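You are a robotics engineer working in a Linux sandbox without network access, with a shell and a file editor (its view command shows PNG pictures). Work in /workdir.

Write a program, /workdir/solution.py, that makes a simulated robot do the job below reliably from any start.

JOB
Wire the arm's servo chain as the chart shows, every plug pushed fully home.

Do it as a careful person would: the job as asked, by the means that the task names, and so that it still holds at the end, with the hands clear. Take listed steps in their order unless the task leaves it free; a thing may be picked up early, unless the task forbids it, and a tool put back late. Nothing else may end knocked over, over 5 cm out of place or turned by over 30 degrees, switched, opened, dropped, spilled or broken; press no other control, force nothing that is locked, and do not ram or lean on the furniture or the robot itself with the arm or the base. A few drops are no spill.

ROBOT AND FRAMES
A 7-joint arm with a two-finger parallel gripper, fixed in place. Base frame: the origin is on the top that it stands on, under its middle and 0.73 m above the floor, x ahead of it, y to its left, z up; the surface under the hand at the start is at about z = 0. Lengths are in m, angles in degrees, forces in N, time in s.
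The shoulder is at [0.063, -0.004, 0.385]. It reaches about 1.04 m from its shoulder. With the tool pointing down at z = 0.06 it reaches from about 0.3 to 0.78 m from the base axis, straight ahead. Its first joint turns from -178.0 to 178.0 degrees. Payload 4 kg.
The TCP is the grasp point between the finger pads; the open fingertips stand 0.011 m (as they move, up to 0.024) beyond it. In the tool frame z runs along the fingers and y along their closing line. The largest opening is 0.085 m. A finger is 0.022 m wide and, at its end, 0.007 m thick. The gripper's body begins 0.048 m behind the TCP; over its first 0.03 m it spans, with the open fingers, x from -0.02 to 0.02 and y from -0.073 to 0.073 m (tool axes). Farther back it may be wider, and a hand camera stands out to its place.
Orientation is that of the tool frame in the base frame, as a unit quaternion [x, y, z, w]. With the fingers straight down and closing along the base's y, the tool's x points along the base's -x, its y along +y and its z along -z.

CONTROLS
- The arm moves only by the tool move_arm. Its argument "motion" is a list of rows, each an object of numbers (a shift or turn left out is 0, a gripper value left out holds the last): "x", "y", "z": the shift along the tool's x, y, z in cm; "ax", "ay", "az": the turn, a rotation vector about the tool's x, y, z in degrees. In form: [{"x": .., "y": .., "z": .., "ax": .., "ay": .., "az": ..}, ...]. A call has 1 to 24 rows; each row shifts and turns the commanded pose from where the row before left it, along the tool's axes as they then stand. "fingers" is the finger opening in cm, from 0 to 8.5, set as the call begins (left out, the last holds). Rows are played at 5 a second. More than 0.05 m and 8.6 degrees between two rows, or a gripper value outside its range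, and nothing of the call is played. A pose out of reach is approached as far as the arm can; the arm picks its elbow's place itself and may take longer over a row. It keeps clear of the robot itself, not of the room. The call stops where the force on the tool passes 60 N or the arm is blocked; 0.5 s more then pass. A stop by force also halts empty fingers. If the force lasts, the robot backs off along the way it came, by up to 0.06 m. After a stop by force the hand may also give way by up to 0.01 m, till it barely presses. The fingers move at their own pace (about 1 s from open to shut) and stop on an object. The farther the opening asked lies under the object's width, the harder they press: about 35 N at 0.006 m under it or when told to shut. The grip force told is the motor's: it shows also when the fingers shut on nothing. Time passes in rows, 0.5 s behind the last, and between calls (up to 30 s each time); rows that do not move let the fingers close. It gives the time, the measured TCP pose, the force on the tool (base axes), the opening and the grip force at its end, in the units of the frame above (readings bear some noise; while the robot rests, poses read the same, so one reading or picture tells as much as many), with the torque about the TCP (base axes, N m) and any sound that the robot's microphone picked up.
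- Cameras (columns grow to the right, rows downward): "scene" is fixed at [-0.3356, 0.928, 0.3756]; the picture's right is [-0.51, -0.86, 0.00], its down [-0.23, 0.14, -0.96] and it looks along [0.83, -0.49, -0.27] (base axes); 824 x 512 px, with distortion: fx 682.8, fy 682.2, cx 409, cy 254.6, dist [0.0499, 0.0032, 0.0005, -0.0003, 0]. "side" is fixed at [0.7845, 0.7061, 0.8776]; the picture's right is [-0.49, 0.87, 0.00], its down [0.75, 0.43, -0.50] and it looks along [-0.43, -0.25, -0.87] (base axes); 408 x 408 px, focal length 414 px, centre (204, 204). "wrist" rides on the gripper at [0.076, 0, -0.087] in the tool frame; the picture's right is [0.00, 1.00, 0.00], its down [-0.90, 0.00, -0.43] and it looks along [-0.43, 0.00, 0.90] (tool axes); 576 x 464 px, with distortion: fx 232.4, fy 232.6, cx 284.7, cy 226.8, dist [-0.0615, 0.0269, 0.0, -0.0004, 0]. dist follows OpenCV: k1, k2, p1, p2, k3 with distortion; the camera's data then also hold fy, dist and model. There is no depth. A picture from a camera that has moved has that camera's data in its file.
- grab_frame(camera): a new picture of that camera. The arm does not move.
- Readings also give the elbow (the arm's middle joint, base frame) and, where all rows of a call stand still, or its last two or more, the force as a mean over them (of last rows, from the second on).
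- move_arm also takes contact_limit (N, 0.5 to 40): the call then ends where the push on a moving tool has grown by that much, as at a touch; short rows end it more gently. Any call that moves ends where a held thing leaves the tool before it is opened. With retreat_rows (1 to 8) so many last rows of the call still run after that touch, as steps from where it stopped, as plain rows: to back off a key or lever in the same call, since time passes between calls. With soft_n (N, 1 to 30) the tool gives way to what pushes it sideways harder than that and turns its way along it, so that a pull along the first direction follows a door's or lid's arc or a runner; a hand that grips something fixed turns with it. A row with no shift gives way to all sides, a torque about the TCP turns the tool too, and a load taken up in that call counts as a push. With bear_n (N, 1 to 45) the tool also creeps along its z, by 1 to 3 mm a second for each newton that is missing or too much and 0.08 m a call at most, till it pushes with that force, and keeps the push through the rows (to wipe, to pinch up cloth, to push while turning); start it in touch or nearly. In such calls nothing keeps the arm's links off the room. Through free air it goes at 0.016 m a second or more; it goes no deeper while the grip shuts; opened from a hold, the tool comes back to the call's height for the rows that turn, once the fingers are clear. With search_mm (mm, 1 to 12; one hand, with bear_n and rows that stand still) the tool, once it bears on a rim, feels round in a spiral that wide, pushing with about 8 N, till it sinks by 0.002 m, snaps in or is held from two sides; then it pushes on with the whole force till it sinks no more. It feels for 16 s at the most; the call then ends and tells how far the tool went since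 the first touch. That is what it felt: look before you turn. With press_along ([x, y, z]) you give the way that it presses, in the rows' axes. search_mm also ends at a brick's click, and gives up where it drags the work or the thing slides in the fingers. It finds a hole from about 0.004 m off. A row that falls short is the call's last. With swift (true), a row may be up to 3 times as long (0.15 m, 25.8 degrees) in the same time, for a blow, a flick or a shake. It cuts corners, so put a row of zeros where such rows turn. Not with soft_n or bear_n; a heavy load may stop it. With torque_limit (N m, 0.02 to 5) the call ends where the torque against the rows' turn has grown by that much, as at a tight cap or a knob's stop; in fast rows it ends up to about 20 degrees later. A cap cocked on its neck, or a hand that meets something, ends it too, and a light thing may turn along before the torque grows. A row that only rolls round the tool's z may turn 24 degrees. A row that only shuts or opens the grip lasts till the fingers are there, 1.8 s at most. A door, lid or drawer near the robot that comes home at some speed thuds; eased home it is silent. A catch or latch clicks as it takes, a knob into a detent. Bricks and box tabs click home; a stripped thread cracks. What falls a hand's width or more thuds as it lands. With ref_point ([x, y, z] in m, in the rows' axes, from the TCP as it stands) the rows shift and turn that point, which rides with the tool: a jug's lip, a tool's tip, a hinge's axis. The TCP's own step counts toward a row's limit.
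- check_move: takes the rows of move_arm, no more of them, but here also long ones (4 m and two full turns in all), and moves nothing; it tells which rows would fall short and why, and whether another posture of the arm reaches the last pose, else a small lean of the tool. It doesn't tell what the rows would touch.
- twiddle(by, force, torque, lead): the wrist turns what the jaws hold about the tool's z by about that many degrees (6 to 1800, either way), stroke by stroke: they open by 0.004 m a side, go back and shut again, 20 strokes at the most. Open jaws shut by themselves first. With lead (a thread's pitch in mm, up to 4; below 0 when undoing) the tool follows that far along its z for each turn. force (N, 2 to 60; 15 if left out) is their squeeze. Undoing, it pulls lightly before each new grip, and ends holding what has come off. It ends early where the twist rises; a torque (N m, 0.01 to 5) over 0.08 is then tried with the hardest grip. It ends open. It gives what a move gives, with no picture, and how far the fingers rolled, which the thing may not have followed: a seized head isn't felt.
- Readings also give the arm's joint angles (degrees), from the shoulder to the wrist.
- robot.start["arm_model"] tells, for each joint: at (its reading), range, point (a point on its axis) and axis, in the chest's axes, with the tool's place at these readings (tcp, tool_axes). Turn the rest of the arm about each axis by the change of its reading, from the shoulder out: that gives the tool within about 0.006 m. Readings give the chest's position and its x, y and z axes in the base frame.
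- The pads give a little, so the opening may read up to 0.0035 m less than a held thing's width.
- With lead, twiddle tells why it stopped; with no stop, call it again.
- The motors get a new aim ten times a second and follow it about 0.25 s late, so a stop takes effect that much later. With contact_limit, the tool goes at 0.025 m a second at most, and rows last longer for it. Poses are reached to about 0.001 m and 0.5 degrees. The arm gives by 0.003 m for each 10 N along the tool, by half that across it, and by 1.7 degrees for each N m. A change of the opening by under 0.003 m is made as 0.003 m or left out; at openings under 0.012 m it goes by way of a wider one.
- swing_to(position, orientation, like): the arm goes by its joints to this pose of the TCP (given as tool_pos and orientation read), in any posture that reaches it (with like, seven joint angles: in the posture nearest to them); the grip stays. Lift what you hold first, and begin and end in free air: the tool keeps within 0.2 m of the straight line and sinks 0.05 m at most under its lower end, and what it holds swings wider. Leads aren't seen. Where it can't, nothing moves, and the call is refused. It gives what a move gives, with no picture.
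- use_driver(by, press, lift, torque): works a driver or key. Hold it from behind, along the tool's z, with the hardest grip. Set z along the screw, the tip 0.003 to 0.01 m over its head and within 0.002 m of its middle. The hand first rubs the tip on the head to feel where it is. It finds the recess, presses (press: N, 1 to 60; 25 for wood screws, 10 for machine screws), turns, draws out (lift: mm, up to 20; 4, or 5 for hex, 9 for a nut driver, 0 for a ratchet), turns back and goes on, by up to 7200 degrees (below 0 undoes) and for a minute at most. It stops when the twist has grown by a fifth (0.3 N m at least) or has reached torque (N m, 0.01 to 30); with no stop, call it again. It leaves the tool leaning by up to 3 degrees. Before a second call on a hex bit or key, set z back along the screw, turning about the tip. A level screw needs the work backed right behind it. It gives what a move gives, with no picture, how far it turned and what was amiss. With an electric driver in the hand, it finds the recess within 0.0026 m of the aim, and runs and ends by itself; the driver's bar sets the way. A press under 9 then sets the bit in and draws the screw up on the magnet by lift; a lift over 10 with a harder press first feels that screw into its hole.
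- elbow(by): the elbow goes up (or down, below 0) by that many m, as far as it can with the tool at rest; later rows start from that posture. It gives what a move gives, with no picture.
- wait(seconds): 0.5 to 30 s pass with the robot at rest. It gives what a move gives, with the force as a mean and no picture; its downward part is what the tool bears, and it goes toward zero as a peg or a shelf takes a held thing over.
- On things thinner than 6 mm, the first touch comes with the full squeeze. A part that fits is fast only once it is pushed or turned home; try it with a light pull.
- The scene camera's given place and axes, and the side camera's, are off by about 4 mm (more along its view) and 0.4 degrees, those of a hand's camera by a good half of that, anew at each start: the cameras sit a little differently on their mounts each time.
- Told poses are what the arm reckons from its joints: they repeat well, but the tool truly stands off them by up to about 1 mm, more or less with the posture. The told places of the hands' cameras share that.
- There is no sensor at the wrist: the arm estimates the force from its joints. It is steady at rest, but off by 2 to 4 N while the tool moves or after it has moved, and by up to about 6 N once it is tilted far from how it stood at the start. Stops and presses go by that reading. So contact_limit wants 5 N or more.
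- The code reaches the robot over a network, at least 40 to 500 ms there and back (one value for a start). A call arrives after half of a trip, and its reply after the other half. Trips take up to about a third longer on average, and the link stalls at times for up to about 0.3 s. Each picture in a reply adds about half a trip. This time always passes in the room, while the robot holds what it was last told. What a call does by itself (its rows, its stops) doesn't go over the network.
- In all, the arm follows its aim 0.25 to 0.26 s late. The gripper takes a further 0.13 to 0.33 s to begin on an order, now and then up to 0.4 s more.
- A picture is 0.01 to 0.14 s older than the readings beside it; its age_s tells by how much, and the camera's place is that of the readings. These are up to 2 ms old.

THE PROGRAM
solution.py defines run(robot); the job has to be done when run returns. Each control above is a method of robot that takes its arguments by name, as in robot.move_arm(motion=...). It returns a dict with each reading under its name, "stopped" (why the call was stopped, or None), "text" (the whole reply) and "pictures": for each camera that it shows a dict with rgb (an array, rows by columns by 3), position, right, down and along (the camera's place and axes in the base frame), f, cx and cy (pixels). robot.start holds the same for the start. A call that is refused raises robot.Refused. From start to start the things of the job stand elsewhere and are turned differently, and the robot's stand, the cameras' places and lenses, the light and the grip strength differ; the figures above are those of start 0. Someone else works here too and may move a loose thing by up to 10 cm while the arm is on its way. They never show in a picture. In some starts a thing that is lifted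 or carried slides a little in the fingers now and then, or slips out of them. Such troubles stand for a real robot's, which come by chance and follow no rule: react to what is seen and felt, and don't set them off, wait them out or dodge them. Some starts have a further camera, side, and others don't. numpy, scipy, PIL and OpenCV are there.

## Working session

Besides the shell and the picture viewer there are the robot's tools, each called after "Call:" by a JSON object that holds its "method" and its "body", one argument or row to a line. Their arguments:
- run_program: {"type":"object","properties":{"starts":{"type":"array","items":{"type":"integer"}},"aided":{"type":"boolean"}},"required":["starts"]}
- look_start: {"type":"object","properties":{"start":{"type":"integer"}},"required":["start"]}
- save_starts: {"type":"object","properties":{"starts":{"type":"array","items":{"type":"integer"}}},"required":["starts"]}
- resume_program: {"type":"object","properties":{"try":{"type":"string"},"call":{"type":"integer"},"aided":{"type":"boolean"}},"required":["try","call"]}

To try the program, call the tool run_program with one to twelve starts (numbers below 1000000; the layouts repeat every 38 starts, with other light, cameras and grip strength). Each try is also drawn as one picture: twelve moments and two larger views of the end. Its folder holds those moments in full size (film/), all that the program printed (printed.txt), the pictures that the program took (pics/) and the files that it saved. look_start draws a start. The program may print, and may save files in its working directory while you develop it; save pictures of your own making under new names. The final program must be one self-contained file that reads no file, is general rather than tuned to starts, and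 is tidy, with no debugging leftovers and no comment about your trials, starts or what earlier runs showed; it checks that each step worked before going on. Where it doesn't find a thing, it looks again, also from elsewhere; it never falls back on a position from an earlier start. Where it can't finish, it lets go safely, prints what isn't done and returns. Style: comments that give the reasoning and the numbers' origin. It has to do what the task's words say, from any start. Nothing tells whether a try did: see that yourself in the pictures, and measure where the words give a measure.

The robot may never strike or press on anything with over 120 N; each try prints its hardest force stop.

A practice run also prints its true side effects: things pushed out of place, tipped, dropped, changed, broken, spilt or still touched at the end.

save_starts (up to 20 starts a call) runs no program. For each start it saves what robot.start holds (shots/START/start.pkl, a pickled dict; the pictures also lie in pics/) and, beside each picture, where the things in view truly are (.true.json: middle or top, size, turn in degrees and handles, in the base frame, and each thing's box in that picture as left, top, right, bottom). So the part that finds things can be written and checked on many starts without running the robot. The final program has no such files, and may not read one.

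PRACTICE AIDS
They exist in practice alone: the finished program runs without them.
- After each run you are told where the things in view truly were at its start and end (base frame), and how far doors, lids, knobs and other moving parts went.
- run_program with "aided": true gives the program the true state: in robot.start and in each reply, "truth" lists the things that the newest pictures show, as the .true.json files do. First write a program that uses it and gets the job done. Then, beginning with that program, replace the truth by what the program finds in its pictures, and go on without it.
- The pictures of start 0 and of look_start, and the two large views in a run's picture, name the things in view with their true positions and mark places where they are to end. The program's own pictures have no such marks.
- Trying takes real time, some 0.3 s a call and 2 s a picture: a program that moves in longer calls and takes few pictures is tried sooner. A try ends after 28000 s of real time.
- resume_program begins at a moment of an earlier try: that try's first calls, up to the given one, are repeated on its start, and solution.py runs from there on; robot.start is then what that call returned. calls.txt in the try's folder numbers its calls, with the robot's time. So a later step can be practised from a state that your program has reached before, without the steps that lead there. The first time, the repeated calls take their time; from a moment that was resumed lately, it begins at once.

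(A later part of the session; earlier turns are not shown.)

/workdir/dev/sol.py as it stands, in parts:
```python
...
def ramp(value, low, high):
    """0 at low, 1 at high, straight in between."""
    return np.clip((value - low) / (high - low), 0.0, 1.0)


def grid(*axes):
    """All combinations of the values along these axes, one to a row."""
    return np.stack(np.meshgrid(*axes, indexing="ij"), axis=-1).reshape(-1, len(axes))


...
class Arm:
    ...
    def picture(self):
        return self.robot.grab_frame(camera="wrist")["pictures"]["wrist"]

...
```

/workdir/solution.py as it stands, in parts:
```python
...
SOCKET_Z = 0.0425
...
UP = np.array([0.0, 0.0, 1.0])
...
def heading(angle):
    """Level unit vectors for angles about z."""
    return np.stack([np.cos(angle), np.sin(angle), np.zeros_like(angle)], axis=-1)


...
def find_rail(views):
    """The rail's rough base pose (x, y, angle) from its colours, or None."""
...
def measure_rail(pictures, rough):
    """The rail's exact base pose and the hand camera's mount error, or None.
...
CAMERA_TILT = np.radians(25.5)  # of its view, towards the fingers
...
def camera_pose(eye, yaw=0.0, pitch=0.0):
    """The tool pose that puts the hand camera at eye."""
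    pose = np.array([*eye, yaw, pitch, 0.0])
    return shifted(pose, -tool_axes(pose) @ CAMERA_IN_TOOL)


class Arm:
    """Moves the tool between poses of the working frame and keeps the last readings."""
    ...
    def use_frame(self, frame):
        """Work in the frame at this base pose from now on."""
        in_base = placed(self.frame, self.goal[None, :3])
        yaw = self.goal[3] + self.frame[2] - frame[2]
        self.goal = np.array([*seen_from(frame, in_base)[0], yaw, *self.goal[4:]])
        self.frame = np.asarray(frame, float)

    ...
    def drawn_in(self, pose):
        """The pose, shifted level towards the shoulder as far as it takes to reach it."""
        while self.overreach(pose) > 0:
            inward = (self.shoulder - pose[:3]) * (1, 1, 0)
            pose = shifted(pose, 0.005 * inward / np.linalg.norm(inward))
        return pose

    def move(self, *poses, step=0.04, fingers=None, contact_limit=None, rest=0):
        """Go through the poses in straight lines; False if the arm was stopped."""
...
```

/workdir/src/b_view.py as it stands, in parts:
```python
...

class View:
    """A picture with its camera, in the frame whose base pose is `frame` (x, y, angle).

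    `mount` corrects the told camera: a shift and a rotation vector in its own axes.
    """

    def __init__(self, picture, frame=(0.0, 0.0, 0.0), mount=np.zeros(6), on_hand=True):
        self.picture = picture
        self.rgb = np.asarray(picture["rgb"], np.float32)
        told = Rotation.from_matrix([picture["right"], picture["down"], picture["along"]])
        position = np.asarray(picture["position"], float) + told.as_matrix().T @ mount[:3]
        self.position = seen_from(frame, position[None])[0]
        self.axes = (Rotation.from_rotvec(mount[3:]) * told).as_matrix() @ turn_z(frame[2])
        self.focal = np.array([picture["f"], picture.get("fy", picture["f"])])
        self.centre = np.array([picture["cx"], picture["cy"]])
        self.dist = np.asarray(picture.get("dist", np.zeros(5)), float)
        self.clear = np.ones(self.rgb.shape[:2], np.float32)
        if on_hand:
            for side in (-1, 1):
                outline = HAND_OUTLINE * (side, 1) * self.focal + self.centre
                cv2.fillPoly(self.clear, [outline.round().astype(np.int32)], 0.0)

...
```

```bash
cd /workdir && cat src/c_rail.py src/f_arm.py dev/run_collect.py dev/lib.py dev/mont.py dev/t3.py
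```

```text
# ---------------------------------------------------------------------------- the rail

def hue_layers(view):
    """How yellow, blue, colourless and green each pixel is, and whether it is in view.

    Shares of the pixel's brightness are used, so that shade and sun count alike.
    """
    red, green, blue = np.moveaxis(cv2.GaussianBlur(view.rgb, (0, 0), 1.0), -1, 0)
    total = red + green + blue + 30
    yellow = ramp((np.minimum(red, green) - blue) / total, 0.10, 0.20)
    bluish = ramp((blue - red) / total, 0.13, 0.24) * ramp((blue - green) / total, 0.03, 0.09)
    bench = ramp((green - red) / total, 0.015, 0.05) * ramp((green - blue) / total, -0.01, 0.02)
    grey = (1 - bench) * (1 - yellow) * (1 - bluish)
    layers = np.dstack([yellow, bluish, grey, bench]) * view.clear[..., None]
    return layers.astype(np.float32)


def rail_score(views, layers, poses):
    """How well the rail at each pose explains the pictures.

    The chart shows the same row of colours, but only the real row has the bench in front.
    """
    def top(module):
        return grid(spread(0.016, 0.016) - MODULE_DEPTH / 2,
                    MODULE_Y[module] + spread(0.4, 0.2) * MODULE_WIDTH[module], [MODULE_TOP])

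    parts = [top(0), top(1), np.vstack([top(m)[::2] for m in range(2, 6)]),
             grid([0.045], np.linspace(0.0, 0.5, 12), [0.0])]
    total = np.zeros(len(poses))
    for view, layer in zip(views, layers):
        shares = []
        for index, part in enumerate(parts):
            points = placed(poses, part)
            found = view.sample(np.ascontiguousarray(layer[..., index]), points).sum(axis=1)
            visible = view.sample(view.clear, points).sum(axis=1)
            # Servos and bench that are out of the picture count half.
            benefit = 0.5 * (len(part) - visible) if index >= 2 else 0.0
            shares.append((found + benefit) / len(part))
        total += np.prod(shares, axis=0)
    return total


def find_rail(views):
    """The rail's rough base pose (x, y, angle) from its colours, or None."""
    layers = [hue_layers(view) for view in views]
    axis = spread(1.0, 0.008)  # all that the arm could reach
    floor = plane((0, 0, MODULE_TOP), (1, 0, 0), (0, 1, 0), axis, axis)
    yellow = sum(view.sample(layer, floor)[..., 0] for view, layer in zip(views, layers))
    yellow = ndimage.uniform_filter(yellow, 4)
    seeds = floor[yellow > 0.6][:, :2]
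    if not len(seeds):
        return None
    seeds = seeds[np.argsort(-yellow[yellow > 0.6])[:600]]
    angles = np.radians(np.arange(0, 360, 4.0))
    poses = np.column_stack([np.repeat(seeds, len(angles), axis=0), np.tile(angles, len(seeds))])
    poses[:, :2] += MODULE_DEPTH / 2 * heading(poses[:, 2])[:, :2]
    # The blue top beside the yellow one weeds out most poses cheaply.
    middle = placed(poses, np.array([[-MODULE_DEPTH / 2, MODULE_Y[1], MODULE_TOP]]))[:, 0]
    poses = poses[sum(view.sample(layer, middle)[:, 1] for view, layer in zip(views, layers)) > 0.5]
    if not len(poses):
        return None
    best = poses[np.argmax(rail_score(views, layers, poses))]
    poses = best + grid(spread(0.015, 0.003), spread(0.015, 0.003), np.radians(spread(5, 0.5)))
    score = rail_score(views, layers, poses)
    if score.max() < 0.25:
        return None
    return poses[score > 0.95 * score.max()].mean(axis=0)


FACE_PIXEL = 0.0005


def socket_template(round_hole):
    """A socket's pale 21 x 16 mm plate with its dark hole, and 2 mm of the face round it."""
    y, z = np.abs(np.meshgrid(spread(0.0125, FACE_PIXEL), spread(0.010, FACE_PIXEL)))
    plate = ramp(np.maximum(y - 0.0105, z - 0.008), 0.0005, -0.0005)
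    hole = np.hypot(y, z) - 0.0032 if round_hole else np.maximum(y - 0.0065, z - 0.0045)
    return cv2.GaussianBlur((plate * ramp(hole, -0.0005, 0.0005)).astype(np.float32), (0, 0), 1.2)


class FaceMap:
    """How much each place of the modules' face plane looks like a socket in one view."""

    def __init__(self, view, y_range=(-0.06, 0.60), z_reach=0.04):
        self.view = view
        self.y = np.arange(*y_range, FACE_PIXEL)
        self.z = SOCKET_Z + spread(z_reach, FACE_PIXEL)
        points = plane((0, 0, 0), (0, 1, 0), UP, self.y, self.z)
        # The plates are pale in all three colours, the yellow, blue and black faces are not.
        pale = view.sample(view.rgb, points).min(axis=-1)
        hidden = view.sample(view.clear, points) < 0.99
        self.match = []
        for round_hole in (False, True):
            template = socket_template(round_hole)
            margins = [(side // 2, side // 2) for side in template.shape]
            match = np.pad(cv2.matchTemplate(pale, template, cv2.TM_CCOEFF_NORMED), margins)
            match[ndimage.maximum_filter(hidden, template.shape)] = 0.0
            self.match.append(match)

    def likeness(self, socket, points):
        """The match where the rays to these supposed places of a socket cut the plane."""
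        eye = self.view.position
        cut = eye + (points - eye) * (eye[0] / (eye[0] - points[..., :1]))
        index = [(cut[..., 2] - self.z[0]) / FACE_PIXEL, (cut[..., 1] - self.y[0]) / FACE_PIXEL]
        return ndimage.map_coordinates(self.match[socket in DC_SOCKETS], index, order=1)

    def peak(self, socket, near, reach):
        """The best match within reach of a supposed place, or None if it is a poor one."""
        match = self.match[socket in DC_SOCKETS]
        eye = self.view.position
        cut = eye + (near - eye) * (eye[0] / (eye[0] - near[0]))
        inside = np.outer(np.abs(self.z - cut[2]) <= reach, np.abs(self.y - cut[1]) <= reach)
        row, column = np.unravel_index(np.argmax(match * inside), match.shape)
        if not inside[row, column] or match[row, column] < 0.6:
            return None
        around = match[row - 1:row + 2, column - 1:column + 2]
        if around.max() > match[row, column] or around.min() <= 0:
            return None

        def vertex(before, middle, after):
            return 0.5 * (before - after) / min(before - 2 * middle + after, -1e-6) * FACE_PIXEL

        return np.array([0.0, self.y[column] + vertex(*around[1]), self.z[row] + vertex(*around[:, 1])])


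def socket_point(socket):
    return np.array([0.0, SOCKET_Y[socket], SOCKET_Z])


def measure_rail(pictures, rough):
    """The rail's exact base pose and the hand camera's mount error, or None.

    The pictures are taken with the hand turned both ways, so an error of the mount
    shifts the sockets differently in each and can be told from a shift of the rail.
    """
    sockets = np.array([socket_point(k) for k in range(len(SOCKET_Y))])
    frame = np.asarray(rough, float)
    for reach in (0.024, 0.004):
        faces = [FaceMap(View(picture, frame)) for picture in pictures]
        # Shifts of both ends of the rail out of the plane, and of the whole along it.
        ends = grid(*[spread(reach, reach / 12)] * 3)
        poses = np.column_stack([ends[:, 0], ends[:, 2], (ends[:, 0] - ends[:, 1]) / SOCKET_Y[-1]])
        supposed = placed(poses, sockets)
        score = sum(np.maximum(face.likeness(k, supposed[:, k]), 0) ** 2
                    for face in faces for k in range(len(sockets)))
        best = poses[np.argmax(score)]
        frame = np.append(placed(frame, best[None] * (1, 1, 0))[0, :2], frame[2] + best[2])
    sightings = []
    for picture in pictures:
        face = FaceMap(View(picture, frame))
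        peaks = {k: face.peak(k, point, 0.005) for k, point in enumerate(sockets)}
        found = [k for k, peak in peaks.items() if peak is not None]
        if found:
            pixels = face.view.project(np.array([peaks[k] for k in found]))
            sightings.append((dict(picture, rgb=np.zeros((1, 1, 3))), found, pixels))
    seen = {k for _, found, _ in sightings for k in found}
    # A row shifted by one socket or one servo would leave those at its ends unseen.
    if len(sightings) < 3 or len(seen) < len(sockets) - 2 or not seen & set(DC_SOCKETS):
        return None
    usual_error = np.repeat([0.002, 0.004], 3)  # of the mount, in m and rad, from the robot's data

    def misfit(unknown):
        errors = [View(picture, unknown[:3], unknown[3:], on_hand=False).project(sockets[found]) - pixels
                  for picture, found, pixels in sightings]
        return np.concatenate([2 * np.vstack(errors).ravel(), unknown[3:] / usual_error])

    fit = optimize.least_squares(misfit, np.append(frame, np.zeros(6)), loss="soft_l1", x_scale=0.001)
    return fit.x[:3], fit.x[3:]


# The numbers on the servos' tops as pen strokes, in mm to the right and down from the middle.
DIGIT_STROKES = {
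    1: [[(-7, -7), (0, -11), (0, 11)], [(-7, 11), (7, 11)]],
    2: [[(-7, -7), (-4, -11), (3, -11), (6, -7), (5, -2), (-5, 7), (-7, 11), (7, 11)]],
    3: [[(-7, -7), (-4, -11), (3, -11), (6, -7), (4, -2), (-2, 0), (5, 2), (7, 6), (4, 11),
         (-4, 11), (-7, 7)]],
    4: [[(4, 12), (4, -11), (2, -11), (-8, 5), (9, 5)]],
}


def read_servo_numbers(views):
    """The servos' numbers in the order in which they stand, or None if unreadable."""
    templates = []
    for strokes in DIGIT_STROKES.values():
        image = np.zeros((33, 25), np.uint8)
        cv2.polylines(image, [np.array(s, np.int32) + (12, 16) for s in strokes], False, 255, 3)
        templates.append(cv2.GaussianBlur(image.astype(np.float32), (0, 0), 1.2))
    likeness = np.zeros((4, 4))
    for servo, middle in enumerate(MODULE_Y[2:]):
        # The number stands on the top's left half, beside the horn.
        points = plane((-MODULE_DEPTH / 2, middle - 0.017, MODULE_TOP), (0, 1, 0), (1, 0, 0),
                       spread(0.016, 0.001), spread(0.020, 0.001))
        for view in views:
            if view.sample(view.clear, points).min() > 0.99:
                patch = view.sample(view.rgb, points).mean(axis=-1)
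                match = [cv2.matchTemplate(patch, t, cv2.TM_CCOEFF_NORMED).max() for t in templates]
                likeness[servo] = np.maximum(likeness[servo], match)
    servos, digits = optimize.linear_sum_assignment(-likeness)
    # Three clear numbers settle the fourth.
    if np.sort(likeness[servos, digits])[1] < 0.6:
        return None
    return [int(digit) + 1 for digit in digits]


# ---------------------------------------------------------------------------- the arm

# A pose of the tool is (x, y, z, yaw, pitch, roll). At zero angles the fingers point down
# and the camera is on the +x side. Pitch leans the hand towards the camera's side, and
# roll then leans it about the level line that a held plug lies along.
FINGERS_DOWN = np.diag([1.0, -1.0, -1.0])
CAMERA_IN_TOOL = np.array([0.076, 0.0, -0.087])
CAMERA_TILT = np.radians(25.5)  # of its view, towards the fingers
WIDE_OPEN = 0.085


def tool_axes(pose):
    return Rotation.from_euler("ZXY", [pose[3], pose[5], pose[4]]).as_matrix() @ FINGERS_DOWN


def shifted(pose, shift):
    return np.concatenate([pose[:3] + shift, pose[3:]])


def camera_pose(eye, yaw=0.0, pitch=0.0):
    """The tool pose that puts the hand camera at eye."""
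    pose = np.array([*eye, yaw, pitch, 0.0])
    return shifted(pose, -tool_axes(pose) @ CAMERA_IN_TOOL)


class Arm:
    """Moves the tool between poses of the working frame and keeps the last readings."""

    def __init__(self, robot):
        self.robot = robot
        self.frame = np.zeros(3)
        self.mount = np.zeros(6)
        self.reply = robot.start
        self.heard = []
        model = robot.start["arm_model"]
        points = np.array(model["point"])
        self.shoulder_in_base = points[1] + robot.start["chest position"]
        self.hand_length = np.linalg.norm(points[5] - model["tcp"])
        # 12 mm short of a straight elbow, where the arm still follows well in all directions.
        self.stretch = (np.linalg.norm(points[3] - points[1])
                        + np.linalg.norm(points[5] - points[3]) - 0.012)
        self.goal = self.pose

    def use_frame(self, frame):
        """Work in the frame at this base pose from now on."""
        in_base = placed(self.frame, self.goal[None, :3])
        yaw = self.goal[3] + self.frame[2] - frame[2]
        self.goal = np.array([*seen_from(frame, in_base)[0], yaw, *self.goal[4:]])
        self.frame = np.asarray(frame, float)

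    @property
    def pose(self):
        """The measured pose; `goal` is the commanded one, which the next rows start from."""
        position = seen_from(self.frame, np.array([self.reply["tool_pos"]]))[0]
        axes = turn_z(-self.frame[2]) @ Rotation.from_quat(self.reply["orientation"]).as_matrix()
        yaw, roll, pitch = Rotation.from_matrix(axes @ FINGERS_DOWN).as_euler("ZXY")
        return np.array([*position, yaw, pitch, roll])

    @property
    def force(self):
        return turn_z(-self.frame[2]) @ self.reply["ft_force"]

    @property
    def opening(self):
        return self.reply["grip_width"]

    @property
    def shoulder(self):
        return seen_from(self.frame, self.shoulder_in_base[None])[0]

    def overreach(self, pose):
        """By how much a pose lies beyond the arm's stretch (below 0: within it)."""
        wrist = pose[:3] - self.hand_length * tool_axes(pose)[:, 2]
        return np.linalg.norm(wrist - self.shoulder) - self.stretch

    def drawn_in(self, pose):
        """The pose, shifted level towards the shoulder as far as it takes to reach it."""
        while self.overreach(pose) > 0:
            inward = (self.shoulder - pose[:3]) * (1, 1, 0)
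            pose = shifted(pose, 0.005 * inward / np.linalg.norm(inward))
        return pose

    def move(self, *poses, step=0.04, fingers=None, contact_limit=None, rest=0):
        """Go through the poses in straight lines; False if the arm was stopped."""
        rows, here = [], self.goal
        last_joint = np.radians(self.reply["joint angles"][6])
        for pose in poses:
            change = np.asarray(pose, float) - here
            # The last joint reads about the yaw less the arm's bearing. Turn whichever way
            # round keeps it off its stops at half a turn.
            start, end = (p[:2] - self.shoulder[:2] for p in (here, pose))
            swing = wrap(np.arctan2(end[1], end[0]) - np.arctan2(start[1], start[0]))
            turned = wrap(last_joint + change[3] - swing)
            change[3], last_joint = turned - last_joint + swing, turned
            # A row may hold 0.05 m and 8.6 degrees.
            count = int(max(np.linalg.norm(change[:3]) / step, np.abs(change[3:]).sum() / 0.14)) + 1
            for _ in range(count):
                axes, there = tool_axes(here), here + change / count
                shift = 100 * axes.T @ (there - here)[:3]
                turn = Rotation.from_matrix(axes.T @ tool_axes(there)).as_rotvec(degrees=True)
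                rows.append(dict(zip(("x", "y", "z", "ax", "ay", "az"), map(float, [*shift, *turn]))))
                here = there
        rows += [{"x": 0.0}] * rest
        options = {}
        if fingers is not None:
            options["fingers"] = float(100 * fingers)
        if contact_limit is not None:
            options["contact_limit"] = contact_limit
        self.heard = []
        for first in range(0, len(rows), 24):
            self.reply = self.robot.move_arm(motion=rows[first:first + 24], **options)
            self.heard += [line for line in self.reply["text"].splitlines() if line.startswith("heard")]
            if self.reply["stopped"]:
                self.goal = self.pose
                return False
        self.goal = here
        return True

    def grip(self, opening):
        return self.move(fingers=opening, rest=1)

    def hears(self, sound):
        return any(sound in line for line in self.heard)

    def picture(self):
        return self.robot.grab_frame(camera="wrist")["pictures"]["wrist"]

    def look(self, on_hand=True):
        return View(self.picture(), self.frame, self.mount, on_hand)


def run(robot):
    import pickle
    log=dict(over=[],cal=[],sur=[],truth=[])
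    arm=Arm(robot)
    pics=robot.start['pictures']
    rough=find_rail([View(p,on_hand=c=='wrist') for c,p in pics.items()])
    arm.use_frame(rough)
    def rep(tag):
        print(tag,np.round((arm.pose-arm.goal)[:3]*1e3,1),arm.reply['joint angles'],arm.reply['elbow'],arm.reply['stopped'],arm.reply['clock'])
    top=arm.goal.copy(); top[2]=max(top[2],0.33)
    over=arm.drawn_in(camera_pose((0.17,0.25,0.40)))
    arm.move(arm.drawn_in(top),over); rep('over')
    arm.reply=robot.elbow(by=0.3); rep('elbow')
    p=arm.picture(); log['over'].append(p)
    r2=find_rail([View(p)]); print(rough,r2)
    log['rough']=r2
    arm.use_frame(r2)
    for y,yaw in ((0.04,30),(0.18,-30),(0.26,0),(0.34,30),(0.48,-30)):
        yaw=np.radians(yaw); pitch=np.radians(20); ray=pitch+CAMERA_TILT-np.radians(2)
        eye=np.array([0,y,SOCKET_Z])+0.22*(np.sin(ray)*heading(yaw)+np.cos(ray)*UP)
        arm.move(arm.drawn_in(camera_pose(eye,yaw,pitch))); rep('cal')
        log['cal'].append(arm.picture())
    res=measure_rail(log['cal'],r2); print(res)
    if res:
        arm.use_frame(res[0]); arm.mount=res[1]
    log['res']=res
    for x,y,pitch in ((0.13,0.46,-3),(0.19,0.33,-15),(0.13,0.19,-3),(0.19,0.06,-15)):
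        arm.move(arm.drawn_in(camera_pose((x,y,0.28),0,np.radians(pitch)))); rep('sur')
        o=robot.grab_frame(camera='wrist')
        log['sur'].append(o['pictures']['wrist']); log['truth'].append(o.get('truth'))
    pickle.dump(log,open('log.pkl','wb'))
import glob,sys,pickle,time,json
sys.path.insert(0,'/workdir/dev')
from mont import mont
_src=''.join(open(f).read() for f in sorted(glob.glob('/workdir/src/[a-y]_*.py')))
open('/workdir/dev/sol.py','w').write(_src)
import sol
from sol import *
import cv2,numpy as np,sys,pickle
def mont(ims,out,cols=2,scale=1.0,labels=None):
    ims=[cv2.resize(i,None,fx=scale,fy=scale,interpolation=cv2.INTER_CUBIC if scale>1 else cv2.INTER_AREA) for i in ims]
    h=max(i.shape[0] for i in ims); w=max(i.shape[1] for i in ims)
    rows=(len(ims)+cols-1)//cols
    M=np.zeros((rows*h,cols*w,3),np.uint8)
    for k,i in enumerate(ims):
        if i.ndim==2: i=np.dstack([i]*3)
        M[k//cols*h:k//cols*h+i.shape[0],k%cols*w:k%cols*w+i.shape[1]]=i
        if labels: cv2.putText(M,str(labels[k]),(k%cols*w+5,k//cols*h+18),0,0.55,(0,255,255),2)
    cv2.imwrite(out,M)
if __name__=='__main__':
    import os
    mont([cv2.imread(f) for f in sys.argv[4:]],sys.argv[1],int(sys.argv[2]),float(sys.argv[3]),[os.path.basename(f) for f in sys.argv[4:]])
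from lib import *
out=[];R={}
for s in range(37):
    st=pickle.load(open(f'/workdir/shots/{s}/start.pkl','rb'))
    t=time.time()
    res=[]
    for cams in (('scene','wrist','side'),('scene','wrist'),('scene',),('wrist',)):
        vs=[View(st['pictures'][c],on_hand=c=='wrist') for c in cams]
        res.append(find_rail(vs))
    r=res[1]; R[s]=r
    so=placed(r,np.column_stack([0.018+0*SOCKET_Y,SOCKET_Y,0*SOCKET_Y]))[:10]
    d=np.hypot(so[:,0]-0.06,so[:,1])
    print(s,np.round(r[:2],3),round(np.degrees(r[2]),1),[None if q is None else np.round((q-r)*[1e3,1e3,57.3]).astype(int).tolist() for q in (res[0],res[2],res[3])],'reach %.2f %.2f'%(d.min(),d.max()),round(time.time()-t,1))
    v=View(st['pictures']['scene'],frame=r,on_hand=False)
    im=v.sample(v.rgb,plane((0,0,0),(0,1,0),(0,0,-1),np.arange(-0.05,0.58,0.0007),np.arange(-0.09,0,0.0007))).astype(np.uint8)[...,::-1].copy()
    for y in SOCKET_Y: cv2.circle(im,(int((y+0.05)/0.0007),int((0.09-SOCKET_Z)/0.0007)),3,(0,0,255),-1)
    out.append(im)
mont(out[:24],'/workdir/v/a.png',2,1,list(range(24)))
pickle.dump(R,open('/workdir/dev/rails.pkl','wb'))
```

View /workdir/start0/pics/000_scene.png

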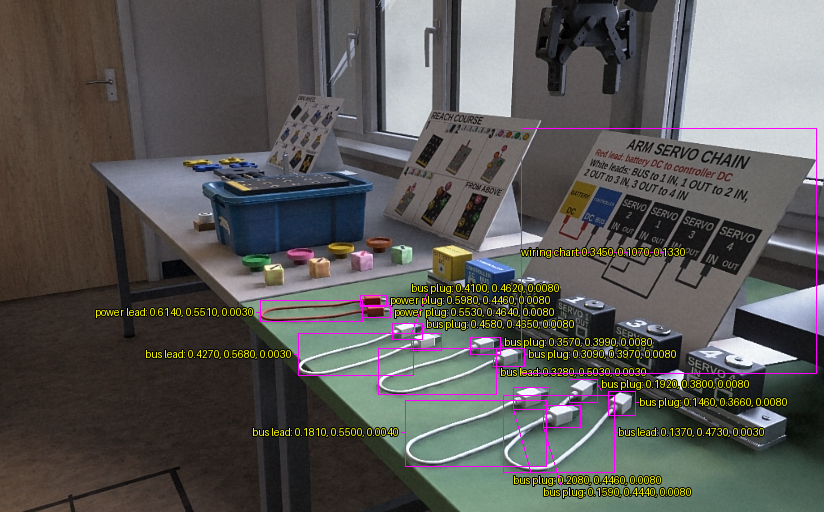

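View /workdir/start0/pics/000_wrist.png

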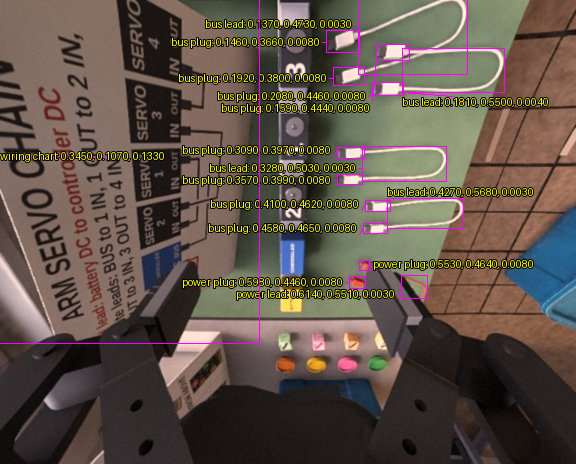

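```bash
cd /workdir && cat dev/t4.py; ls runs/008_start0 runs/008_start0/pics runs/008_start4/pics; cat shots/0/pics/*wrist.true.json | head -60
```

```text
from lib import *
import os
def load(d,n):
    p=json.load(open(f'{d}/pics/{n}.json')); p['rgb']=cv2.imread(f'{d}/pics/{n}.png')[...,::-1].copy(); return p
d='/workdir/runs/008_start0'
n=sorted(f[:-4] for f in os.listdir(d+'/pics') if f.endswith('wrist.png'))[-1]
v=View(load(d,n)); L=hue_layers(v)
ims=[v.rgb[...,::-1].astype(np.uint8),(L[...,[1,3,0]]*255).astype(np.uint8)]
print(v.rgb[200:260:10,200])
log=pickle.load(open('/workdir/runs/008_start28/log.pkl','rb'))
for p in log['over']+log['cal'][:2]+log['sur'][:1]:
    v=View(p); im=v.rgb[...,::-1].astype(np.uint8).copy()
    c,_=cv2.findContours((v.clear<0.5).astype(np.uint8),cv2.RETR_LIST,cv2.CHAIN_APPROX_SIMPLE); cv2.drawContours(im,c,-1,(0,0,255),1)
    ims.append(im)
mont(ims,'/workdir/v/a.png',3,1)
runs/008_start0:
calls.txt
film
film.png
pics
printed.txt
solution.py

runs/008_start0/pics:
000_scene.json
000_scene.png
000_side.json
000_side.png
000_wrist.json
000_wrist.png
003_wrist.json
003_wrist.png

runs/008_start4/pics:
000_scene.json
000_scene.png
000_side.json
000_side.png
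000_wrist.json
000_wrist.png
004_wrist.json
004_wrist.png
006_wrist.json
006_wrist.png
009_wrist.json
009_wrist.png
011_wrist.json
011_wrist.png
013_wrist.json
013_wrist.png
016_wrist.json
016_wrist.png
018_wrist.json
018_wrist.png
021_wrist.json
021_wrist.png
023_wrist.json
023_wrist.png
025_wrist.json
025_wrist.png
{"time_s": 0.0, "things": [{"name": "power lead", "centre": [0.614, 0.551, 0.003], "corners": [[0.561, 0.483, 0.008], [0.605, 0.464, 0.008], [0.654, 0.607, 0.002], [0.625, 0.62, 0.002]], "top_z": 0.008, "box": [401, 275, 427, 298]}, {"name": "power plug", "centre": [0.598, 0.446, 0.008], "size": [0.016, 0.015, 0.044], "yaw": 158.0, "tilt": 90, "foot_top_z": [0.0, 0.015], "box": [349, 276, 365, 288]}, {"name": "power plug", "centre": [0.553, 0.464, 0.008], "size": [0.016, 0.015, 0.044], "yaw": 158.0, "tilt": 90, "foot_top_z": [0.0, 0.015], "box": [359, 260, 369, 270]}, {"name": "bus lead", "centre": [0.427, 0.568, 0.003], "corners": [[0.407, 0.634, 0.002], [0.409, 0.483, 0.008], [0.457, 0.486, 0.008], [0.438, 0.636, 0.002]], "top_z": 0.008, "box": [387, 198, 463, 228]}, {"name": "bus plug", "centre": [0.458, 0.465, 0.008], "size": [0.016, 0.015, 0.047], "yaw": -176.0, "tilt": 90, "foot_top_z": [0.0, 0.015], "box": [363, 223, 387, 233]}, {"name": "bus plug", "centre": [0.41, 0.462, 0.008], "size": [0.016, 0.015, 0.047], "yaw": -176.0, "tilt": 90, "foot_top_z": [0.0, 0.015], "box": [365, 200, 390, 211]}, {"name": "bus lead", "centre": [0.328, 0.503, 0.003], "corners": [[0.309, 0.57, 0.002], [0.308, 0.419, 0.008], [0.356, 0.421, 0.008], [0.341, 0.571, 0.002]], "top_z": 0.008, "box": [362, 146, 446, 181]}, {"name": "bus plug", "centre": [0.357, 0.399, 0.008], "size": [0.016, 0.015, 0.047], "yaw": -177.0, "tilt": 90, "foot_top_z": [0.0, 0.015], "box": [337, 174, 362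, 184]}, {"name": "bus plug", "centre": [0.309, 0.397, 0.008], "size": [0.016, 0.015, 0.047], "yaw": -177.0, "tilt": 90, "foot_top_z": [0.0, 0.015], "box": [337, 147, 364, 158]}, {"name": "bus lead", "centre": [0.181, 0.55, 0.004], "corners": [[0.164, 0.617, 0.002], [0.159, 0.466, 0.009], [0.208, 0.467, 0.008], [0.199, 0.614, 0.002]], "top_z": 0.009, "box": [402, 48, 504, 92]}, {"name": "bus plug", "centre": [0.208, 0.446, 0.008], "size": [0.016, 0.015, 0.047], "yaw": -178.0, "tilt": 90, "foot_top_z": [0.0, 0.015], "box": [372, 82, 403, 95]}, {"name": "bus plug", "centre": [0.159, 0.444, 0.008], "size": [0.016, 0.015, 0.047], "yaw": -179.0, "tilt": 88, "foot_top_z": [0.0, 0.016], "box": [376, 44, 409, 60]}, {"name": "bus lead", "centre": [0.137, 0.473, 0.003], "corners": [[0.1, 0.533, 0.002], [0.139, 0.386, 0.008], [0.186, 0.401, 0.008], [0.131, 0.542, 0.002]], "top_z": 0.008, "box": [358, -4, 467, 74]}, {"name": "bus plug", "centre": [0.192, 0.38, 0.008], "size": [0.016, 0.015, 0.047], "yaw": -164.0, "tilt": 90, "foot_top_z": [0.0, 0.015], "box": [333, 67, 364, 85]}, {"name": "bus plug", "centre": [0.146, 0.366, 0.008], "size": [0.016, 0.015, 0.047], "yaw": -162.0, "tilt": 90, "foot_top_z": [0.0, 0.015], "box": [326, 30, 359, 52]}, {"name": "wiring chart", "centre": [0.345, 0.107, 0.133], "size": [0.42, 0.193, 0.265], "yaw": 169.0, "tilt": 0, "foot_top_z": [0.0, 0.265], "box": [-40, -33, 259, 343]}]}
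```

```bash
cd /workdir/dev && python t4.py
```

```text
[[ 38.  41.  31.]
 [ 20.  21.  16.]
 [ 45.  37.  34.]
 [ 49.  43.  37.]
 [185. 163. 162.]
 [234. 211. 204.]]
```

View /workdir/v/a.png

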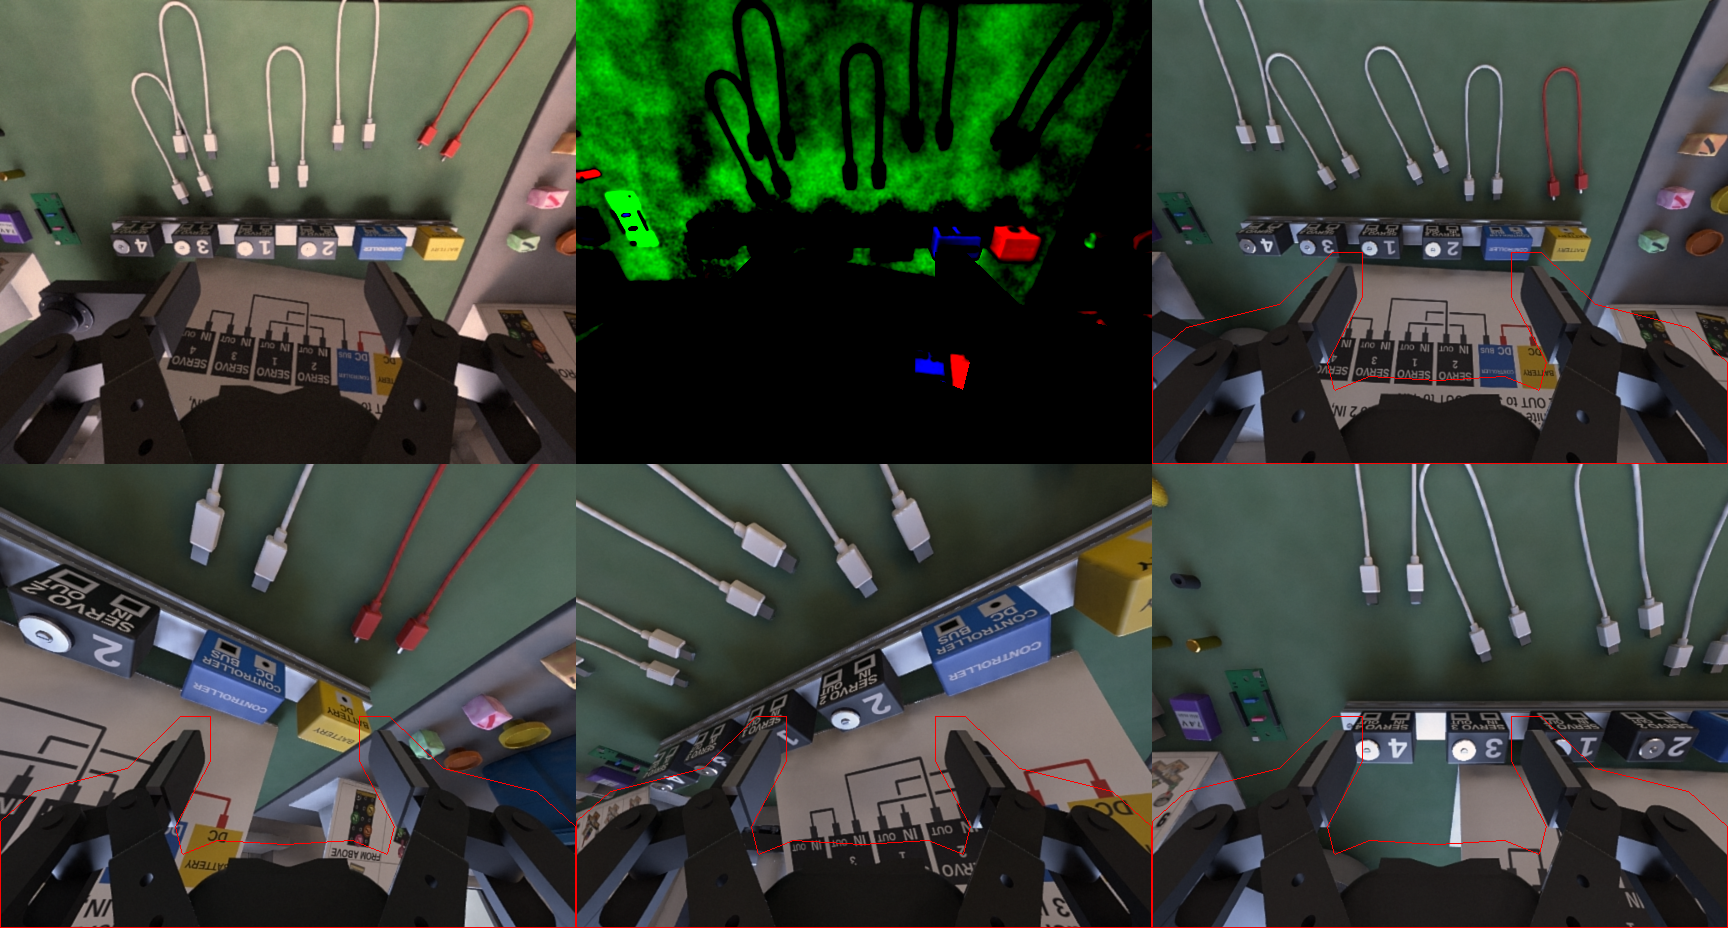

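```bash
cd /workdir && python - <<'E'
import re
s=open('src/b_view.py').read()
s=s.replace('''        self.picture = picture
        self.rgb = np.asarray(picture["rgb"], np.float32)
''','''        self.rgb = balanced(np.asarray(picture["rgb"], np.float32))
''')
s=s.replace('''class View:''','''def balanced(rgb):
    """The picture without its colour cast: its palest things, if not burnt out, are white."""
    pixels = rgb[rgb.max(axis=-1) < 250]
    paleness = pixels.min(axis=-1)
    white = np.median(pixels[paleness >= np.percentile(paleness, 95)], axis=0) + 1
    return (rgb * (white.mean() / white)).astype(np.float32)


class View:''')
open('src/b_view.py','w').write(s)
s=open('src/c_rail.py').read()
s=s.replace("grid([0.045], np.linspace(0.0, 0.5, 12), [0.0])","grid([0.05, 0.10], np.linspace(0.0, 0.5, 8), [0.0])")
s=s.replace("ramp((blue - red) / total, 0.13, 0.24) * ramp((blue - green) / total, 0.03, 0.09)","ramp((blue - red) / total, 0.08, 0.18) * ramp((blue - green) / total, 0.02, 0.07)")
open('src/c_rail.py','w').write(s)
E
cd dev && python t4.py && python t3.py | awk '{print}' | cut -c1-150
```

```text
[[ 35.316914  42.039856  32.674114]
 [ 18.587849  21.53261   16.86406 ]
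 [ 41.822662  37.938408  35.83613 ]
 [ 45.54023   44.090584  38.99814 ]
 [171.9376   167.13406  170.7486  ]
 [217.47783  216.35146  215.01675 ]]
0 [0.582 0.317] 90.3 [[0, 1, 0], [-41, 35, 9], [3, -1, 0]] reach 0.33 0.62 1.8
1 [0.569 0.333] 95.8 [[26, -7, -4], [27, -9, -6], [-3, -18, -4]] reach 0.30 0.62 1.4
2 [0.415 0.016] 0.2 [[1, -7, 0], [36, 32, 4], [-5, -3, 0]] reach 0.37 0.64 1.8
3 [ 0.452 -0.12 ] 3.1 [[-23, 12, -2], [0, 0, 0], None] reach 0.40 0.54 1.0
4 [0.412 0.003] 0.5 [[1, 5, -1], [-1, -6, -1], [7, 4, -1]] reach 0.37 0.62 1.6
5 [0.416 0.002] 0.3 [[0, 2, 0], [5, 0, 1], [-3, 3, 0]] reach 0.37 0.63 0.8
6 [0.551 0.339] 91.1 [[6, 1, 1], [-6, 19, 5], [26, -21, -3]] reach 0.35 0.61 1.8
7 [ 0.453 -0.001] 15.2 [[8, -7, -8], [0, 0, 0], None] reach 0.40 0.56 1.4
8 [0.409 0.026] 1.0 [[8, -17, 1], [18, 9, -3], [1, -4, 0]] reach 0.37 0.64 0.9
9 [0.521 0.358] 84.2 [[78, -38, 7], [0, 0, 0], None] reach 0.42 0.60 1.6
10 [0.409 0.007] 0.2 [[1, -1, 0], [1, -2, 0], [-8, 31, 1]] reach 0.37 0.63 1.3
11 [0.423 0.004] 0.8 [[1, 1, 0], [8, -17, 0], [-5, 3, 0]] reach 0.38 0.63 1.2
12 [0.621 0.332] 91.0 [[-1, -3, 0], [0, 0, 0], None] reach 0.35 0.66 1.8
13 [0.422 0.006] 0.5 [[1, 2, 0], [4, -3, 0], [-1, 1, 0]] reach 0.38 0.63 1.0
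14 [0.415 0.031] 1.0 [[2, -18, 0], [33, 15, 8], [-4, -14, -1]] reach 0.37 0.65 1.6
15 [ 0.416 -0.692] 0.8 [[3, -11, 0], [27, -23, 12], [-12, -2, -2]] reach 0.41 0.79 2.2
16 [ 0.789 -0.192] 44.7 [[-4, -6, 0], [-1, 1, -1], [-8, -8, 3]] reach 0.43 0.76 1.1
17 [0.421 0.002] 5.6 [[-2, -3, -6], [36, 43, 3], [-3, -4, -5]] reach 0.38 0.60 2.1
18 [0.604 0.333] 90.4 [[-6, -1, 1], [0, 0, 0], None] reach 0.35 0.65 1.0
19 [ 0.416 -0.046] 0.9 [[0, -2, 0], [14, 30, 7], [-3, -2, 0]] reach 0.38 0.58 1.3
20 [0.421 0.012] 0.4 [[0, -2, 0], [1, 11, 0], [-3, -11, -1]] reach 0.38 0.64 1.2
21 [0.421 0.007] 0.0 [[0, 4, 0], [20, -26, 2], [-4, 3, 1]] reach 0.38 0.63 1.3
22 [ 0.416 -0.   ] -0.4 [[6, 3, 1], [10, -3, 1], [-2, 0, 1]] reach 0.37 0.63 0.9
23 [ 0.225 -0.225] 315.5 [[4, 3, 0], [2, 0, 2], [-3, -2, -2]] reach 0.30 0.54 1.6
24 [0.417 0.174] 45.3 [[14, -6, 1], [7, 20, -1], [8, -15, 0]] reach 0.39 0.54 1.0
25 [0.594 0.316] 90.0 [[-3, 1, 0], [26, 13, 0], [-10, -6, 1]] reach 0.34 0.63 1.7
26 [0.536 0.368] 81.6 [[0, 0, 0], [0, 0, 0], None] reach 0.45 0.61 1.7
27 [0.412 0.017] 1.0 [[5, -11, -1], [28, -1, 5], [-4, 6, -1]] reach 0.37 0.63 0.9
28 [ 0.834 -0.198] 48.3 [[-26, -13, -3], [0, 0, 0], [-142, -232, -11]] reach 0.44 0.81 1.6
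29 [0.587 0.422] 89.1 [[15, 2, 1], [0, 0, 0], None] reach 0.45 0.69 1.0
30 [0.562 0.312] 90.8 [[4, 6, -1], [49, 38, 2], [0, 0, 0]] reach 0.32 0.60 1.0
31 [0.349 0.087] 2.0 [[-3, -23, -2], [0, 0, 0], None] reach 0.32 0.66 1.5
32 [ 0.755 -0.164] 44.9 [[41, -35, 1], [20, 50, -6], [1, -2, 0]] reach 0.41 0.72 1.7
33 [0.591 0.317] 89.9 [[-2, 0, 0], [1, -213, -1], None] reach 0.34 0.63 1.2
34 [0.421 0.006] 0.4 [[0, -3, 0], [30, 33, 9], [-2, -1, 0]] reach 0.38 0.63 1.5
35 [0.42  0.003] -0.1 [[1, 2, 1], [3, -14, 0], [-2, 5, 1]] reach 0.38 0.63 1.1
36 [0.418 0.003] 0.0 [[1, 0, 0], [21, -10, 4], [-2, 7, 0]] reach 0.38 0.63 2.4
```

```bash
cd /workdir && cat > dev/run_collect.py <<'E'
def run(robot):
    import pickle
    log=dict(over=[],cal=[],sur=[],truth=[],model=robot.start['arm_model'],chest=robot.start['chest position'])
    arm=Arm(robot)
    pics=robot.start['pictures']
    rough=find_rail([View(p,on_hand=c=='wrist') for c,p in pics.items()])
    arm.use_frame(rough)
    top=arm.goal.copy(); top[2]=max(top[2],0.33)
    over=arm.drawn_in(camera_pose((0.09,0.25,0.41)))
    arm.move(arm.drawn_in(top),over)
    arm.reply=robot.elbow(by=0.3)
    p=arm.picture(); log['over'].append(p)
    r2=find_rail([View(p)])
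    log['rough']=r2
    arm.use_frame(r2)
    for y,yaw in ((0.06,30),(0.16,-30),(0.26,0),(0.36,30),(0.46,-30)):
        yaw=np.radians(yaw); pitch=np.radians(25); ray=pitch+CAMERA_TILT-np.radians(4)
        eye=np.array([0,y,SOCKET_Z])+0.21*(np.sin(ray)*heading(yaw)+np.cos(ray)*UP)
        arm.move(arm.drawn_in(camera_pose(eye,yaw,pitch)))
        log['cal'].append(arm.picture())
    res=measure_rail(log['cal'],r2)
    if res:
        arm.use_frame(res[0]); arm.mount=res[1]
    log['res']=res
    for x,y,pitch in ((0.10,0.48,0),(0.22,0.38,-10),(0.10,0.26,0),(0.22,0.14,-10),(0.10,0.04,0)):
        arm.move(arm.drawn_in(camera_pose((x,y,0.30),0,np.radians(pitch))))
        o=robot.grab_frame(camera='wrist')
        log['sur'].append(o['pictures']['wrist']); log['truth'].append(o.get('truth'))
    pickle.dump(log,open('log.pkl','wb'))
E
cat src/[a-y]_*.py dev/run_collect.py > solution.py
```

```text
(no output)
```

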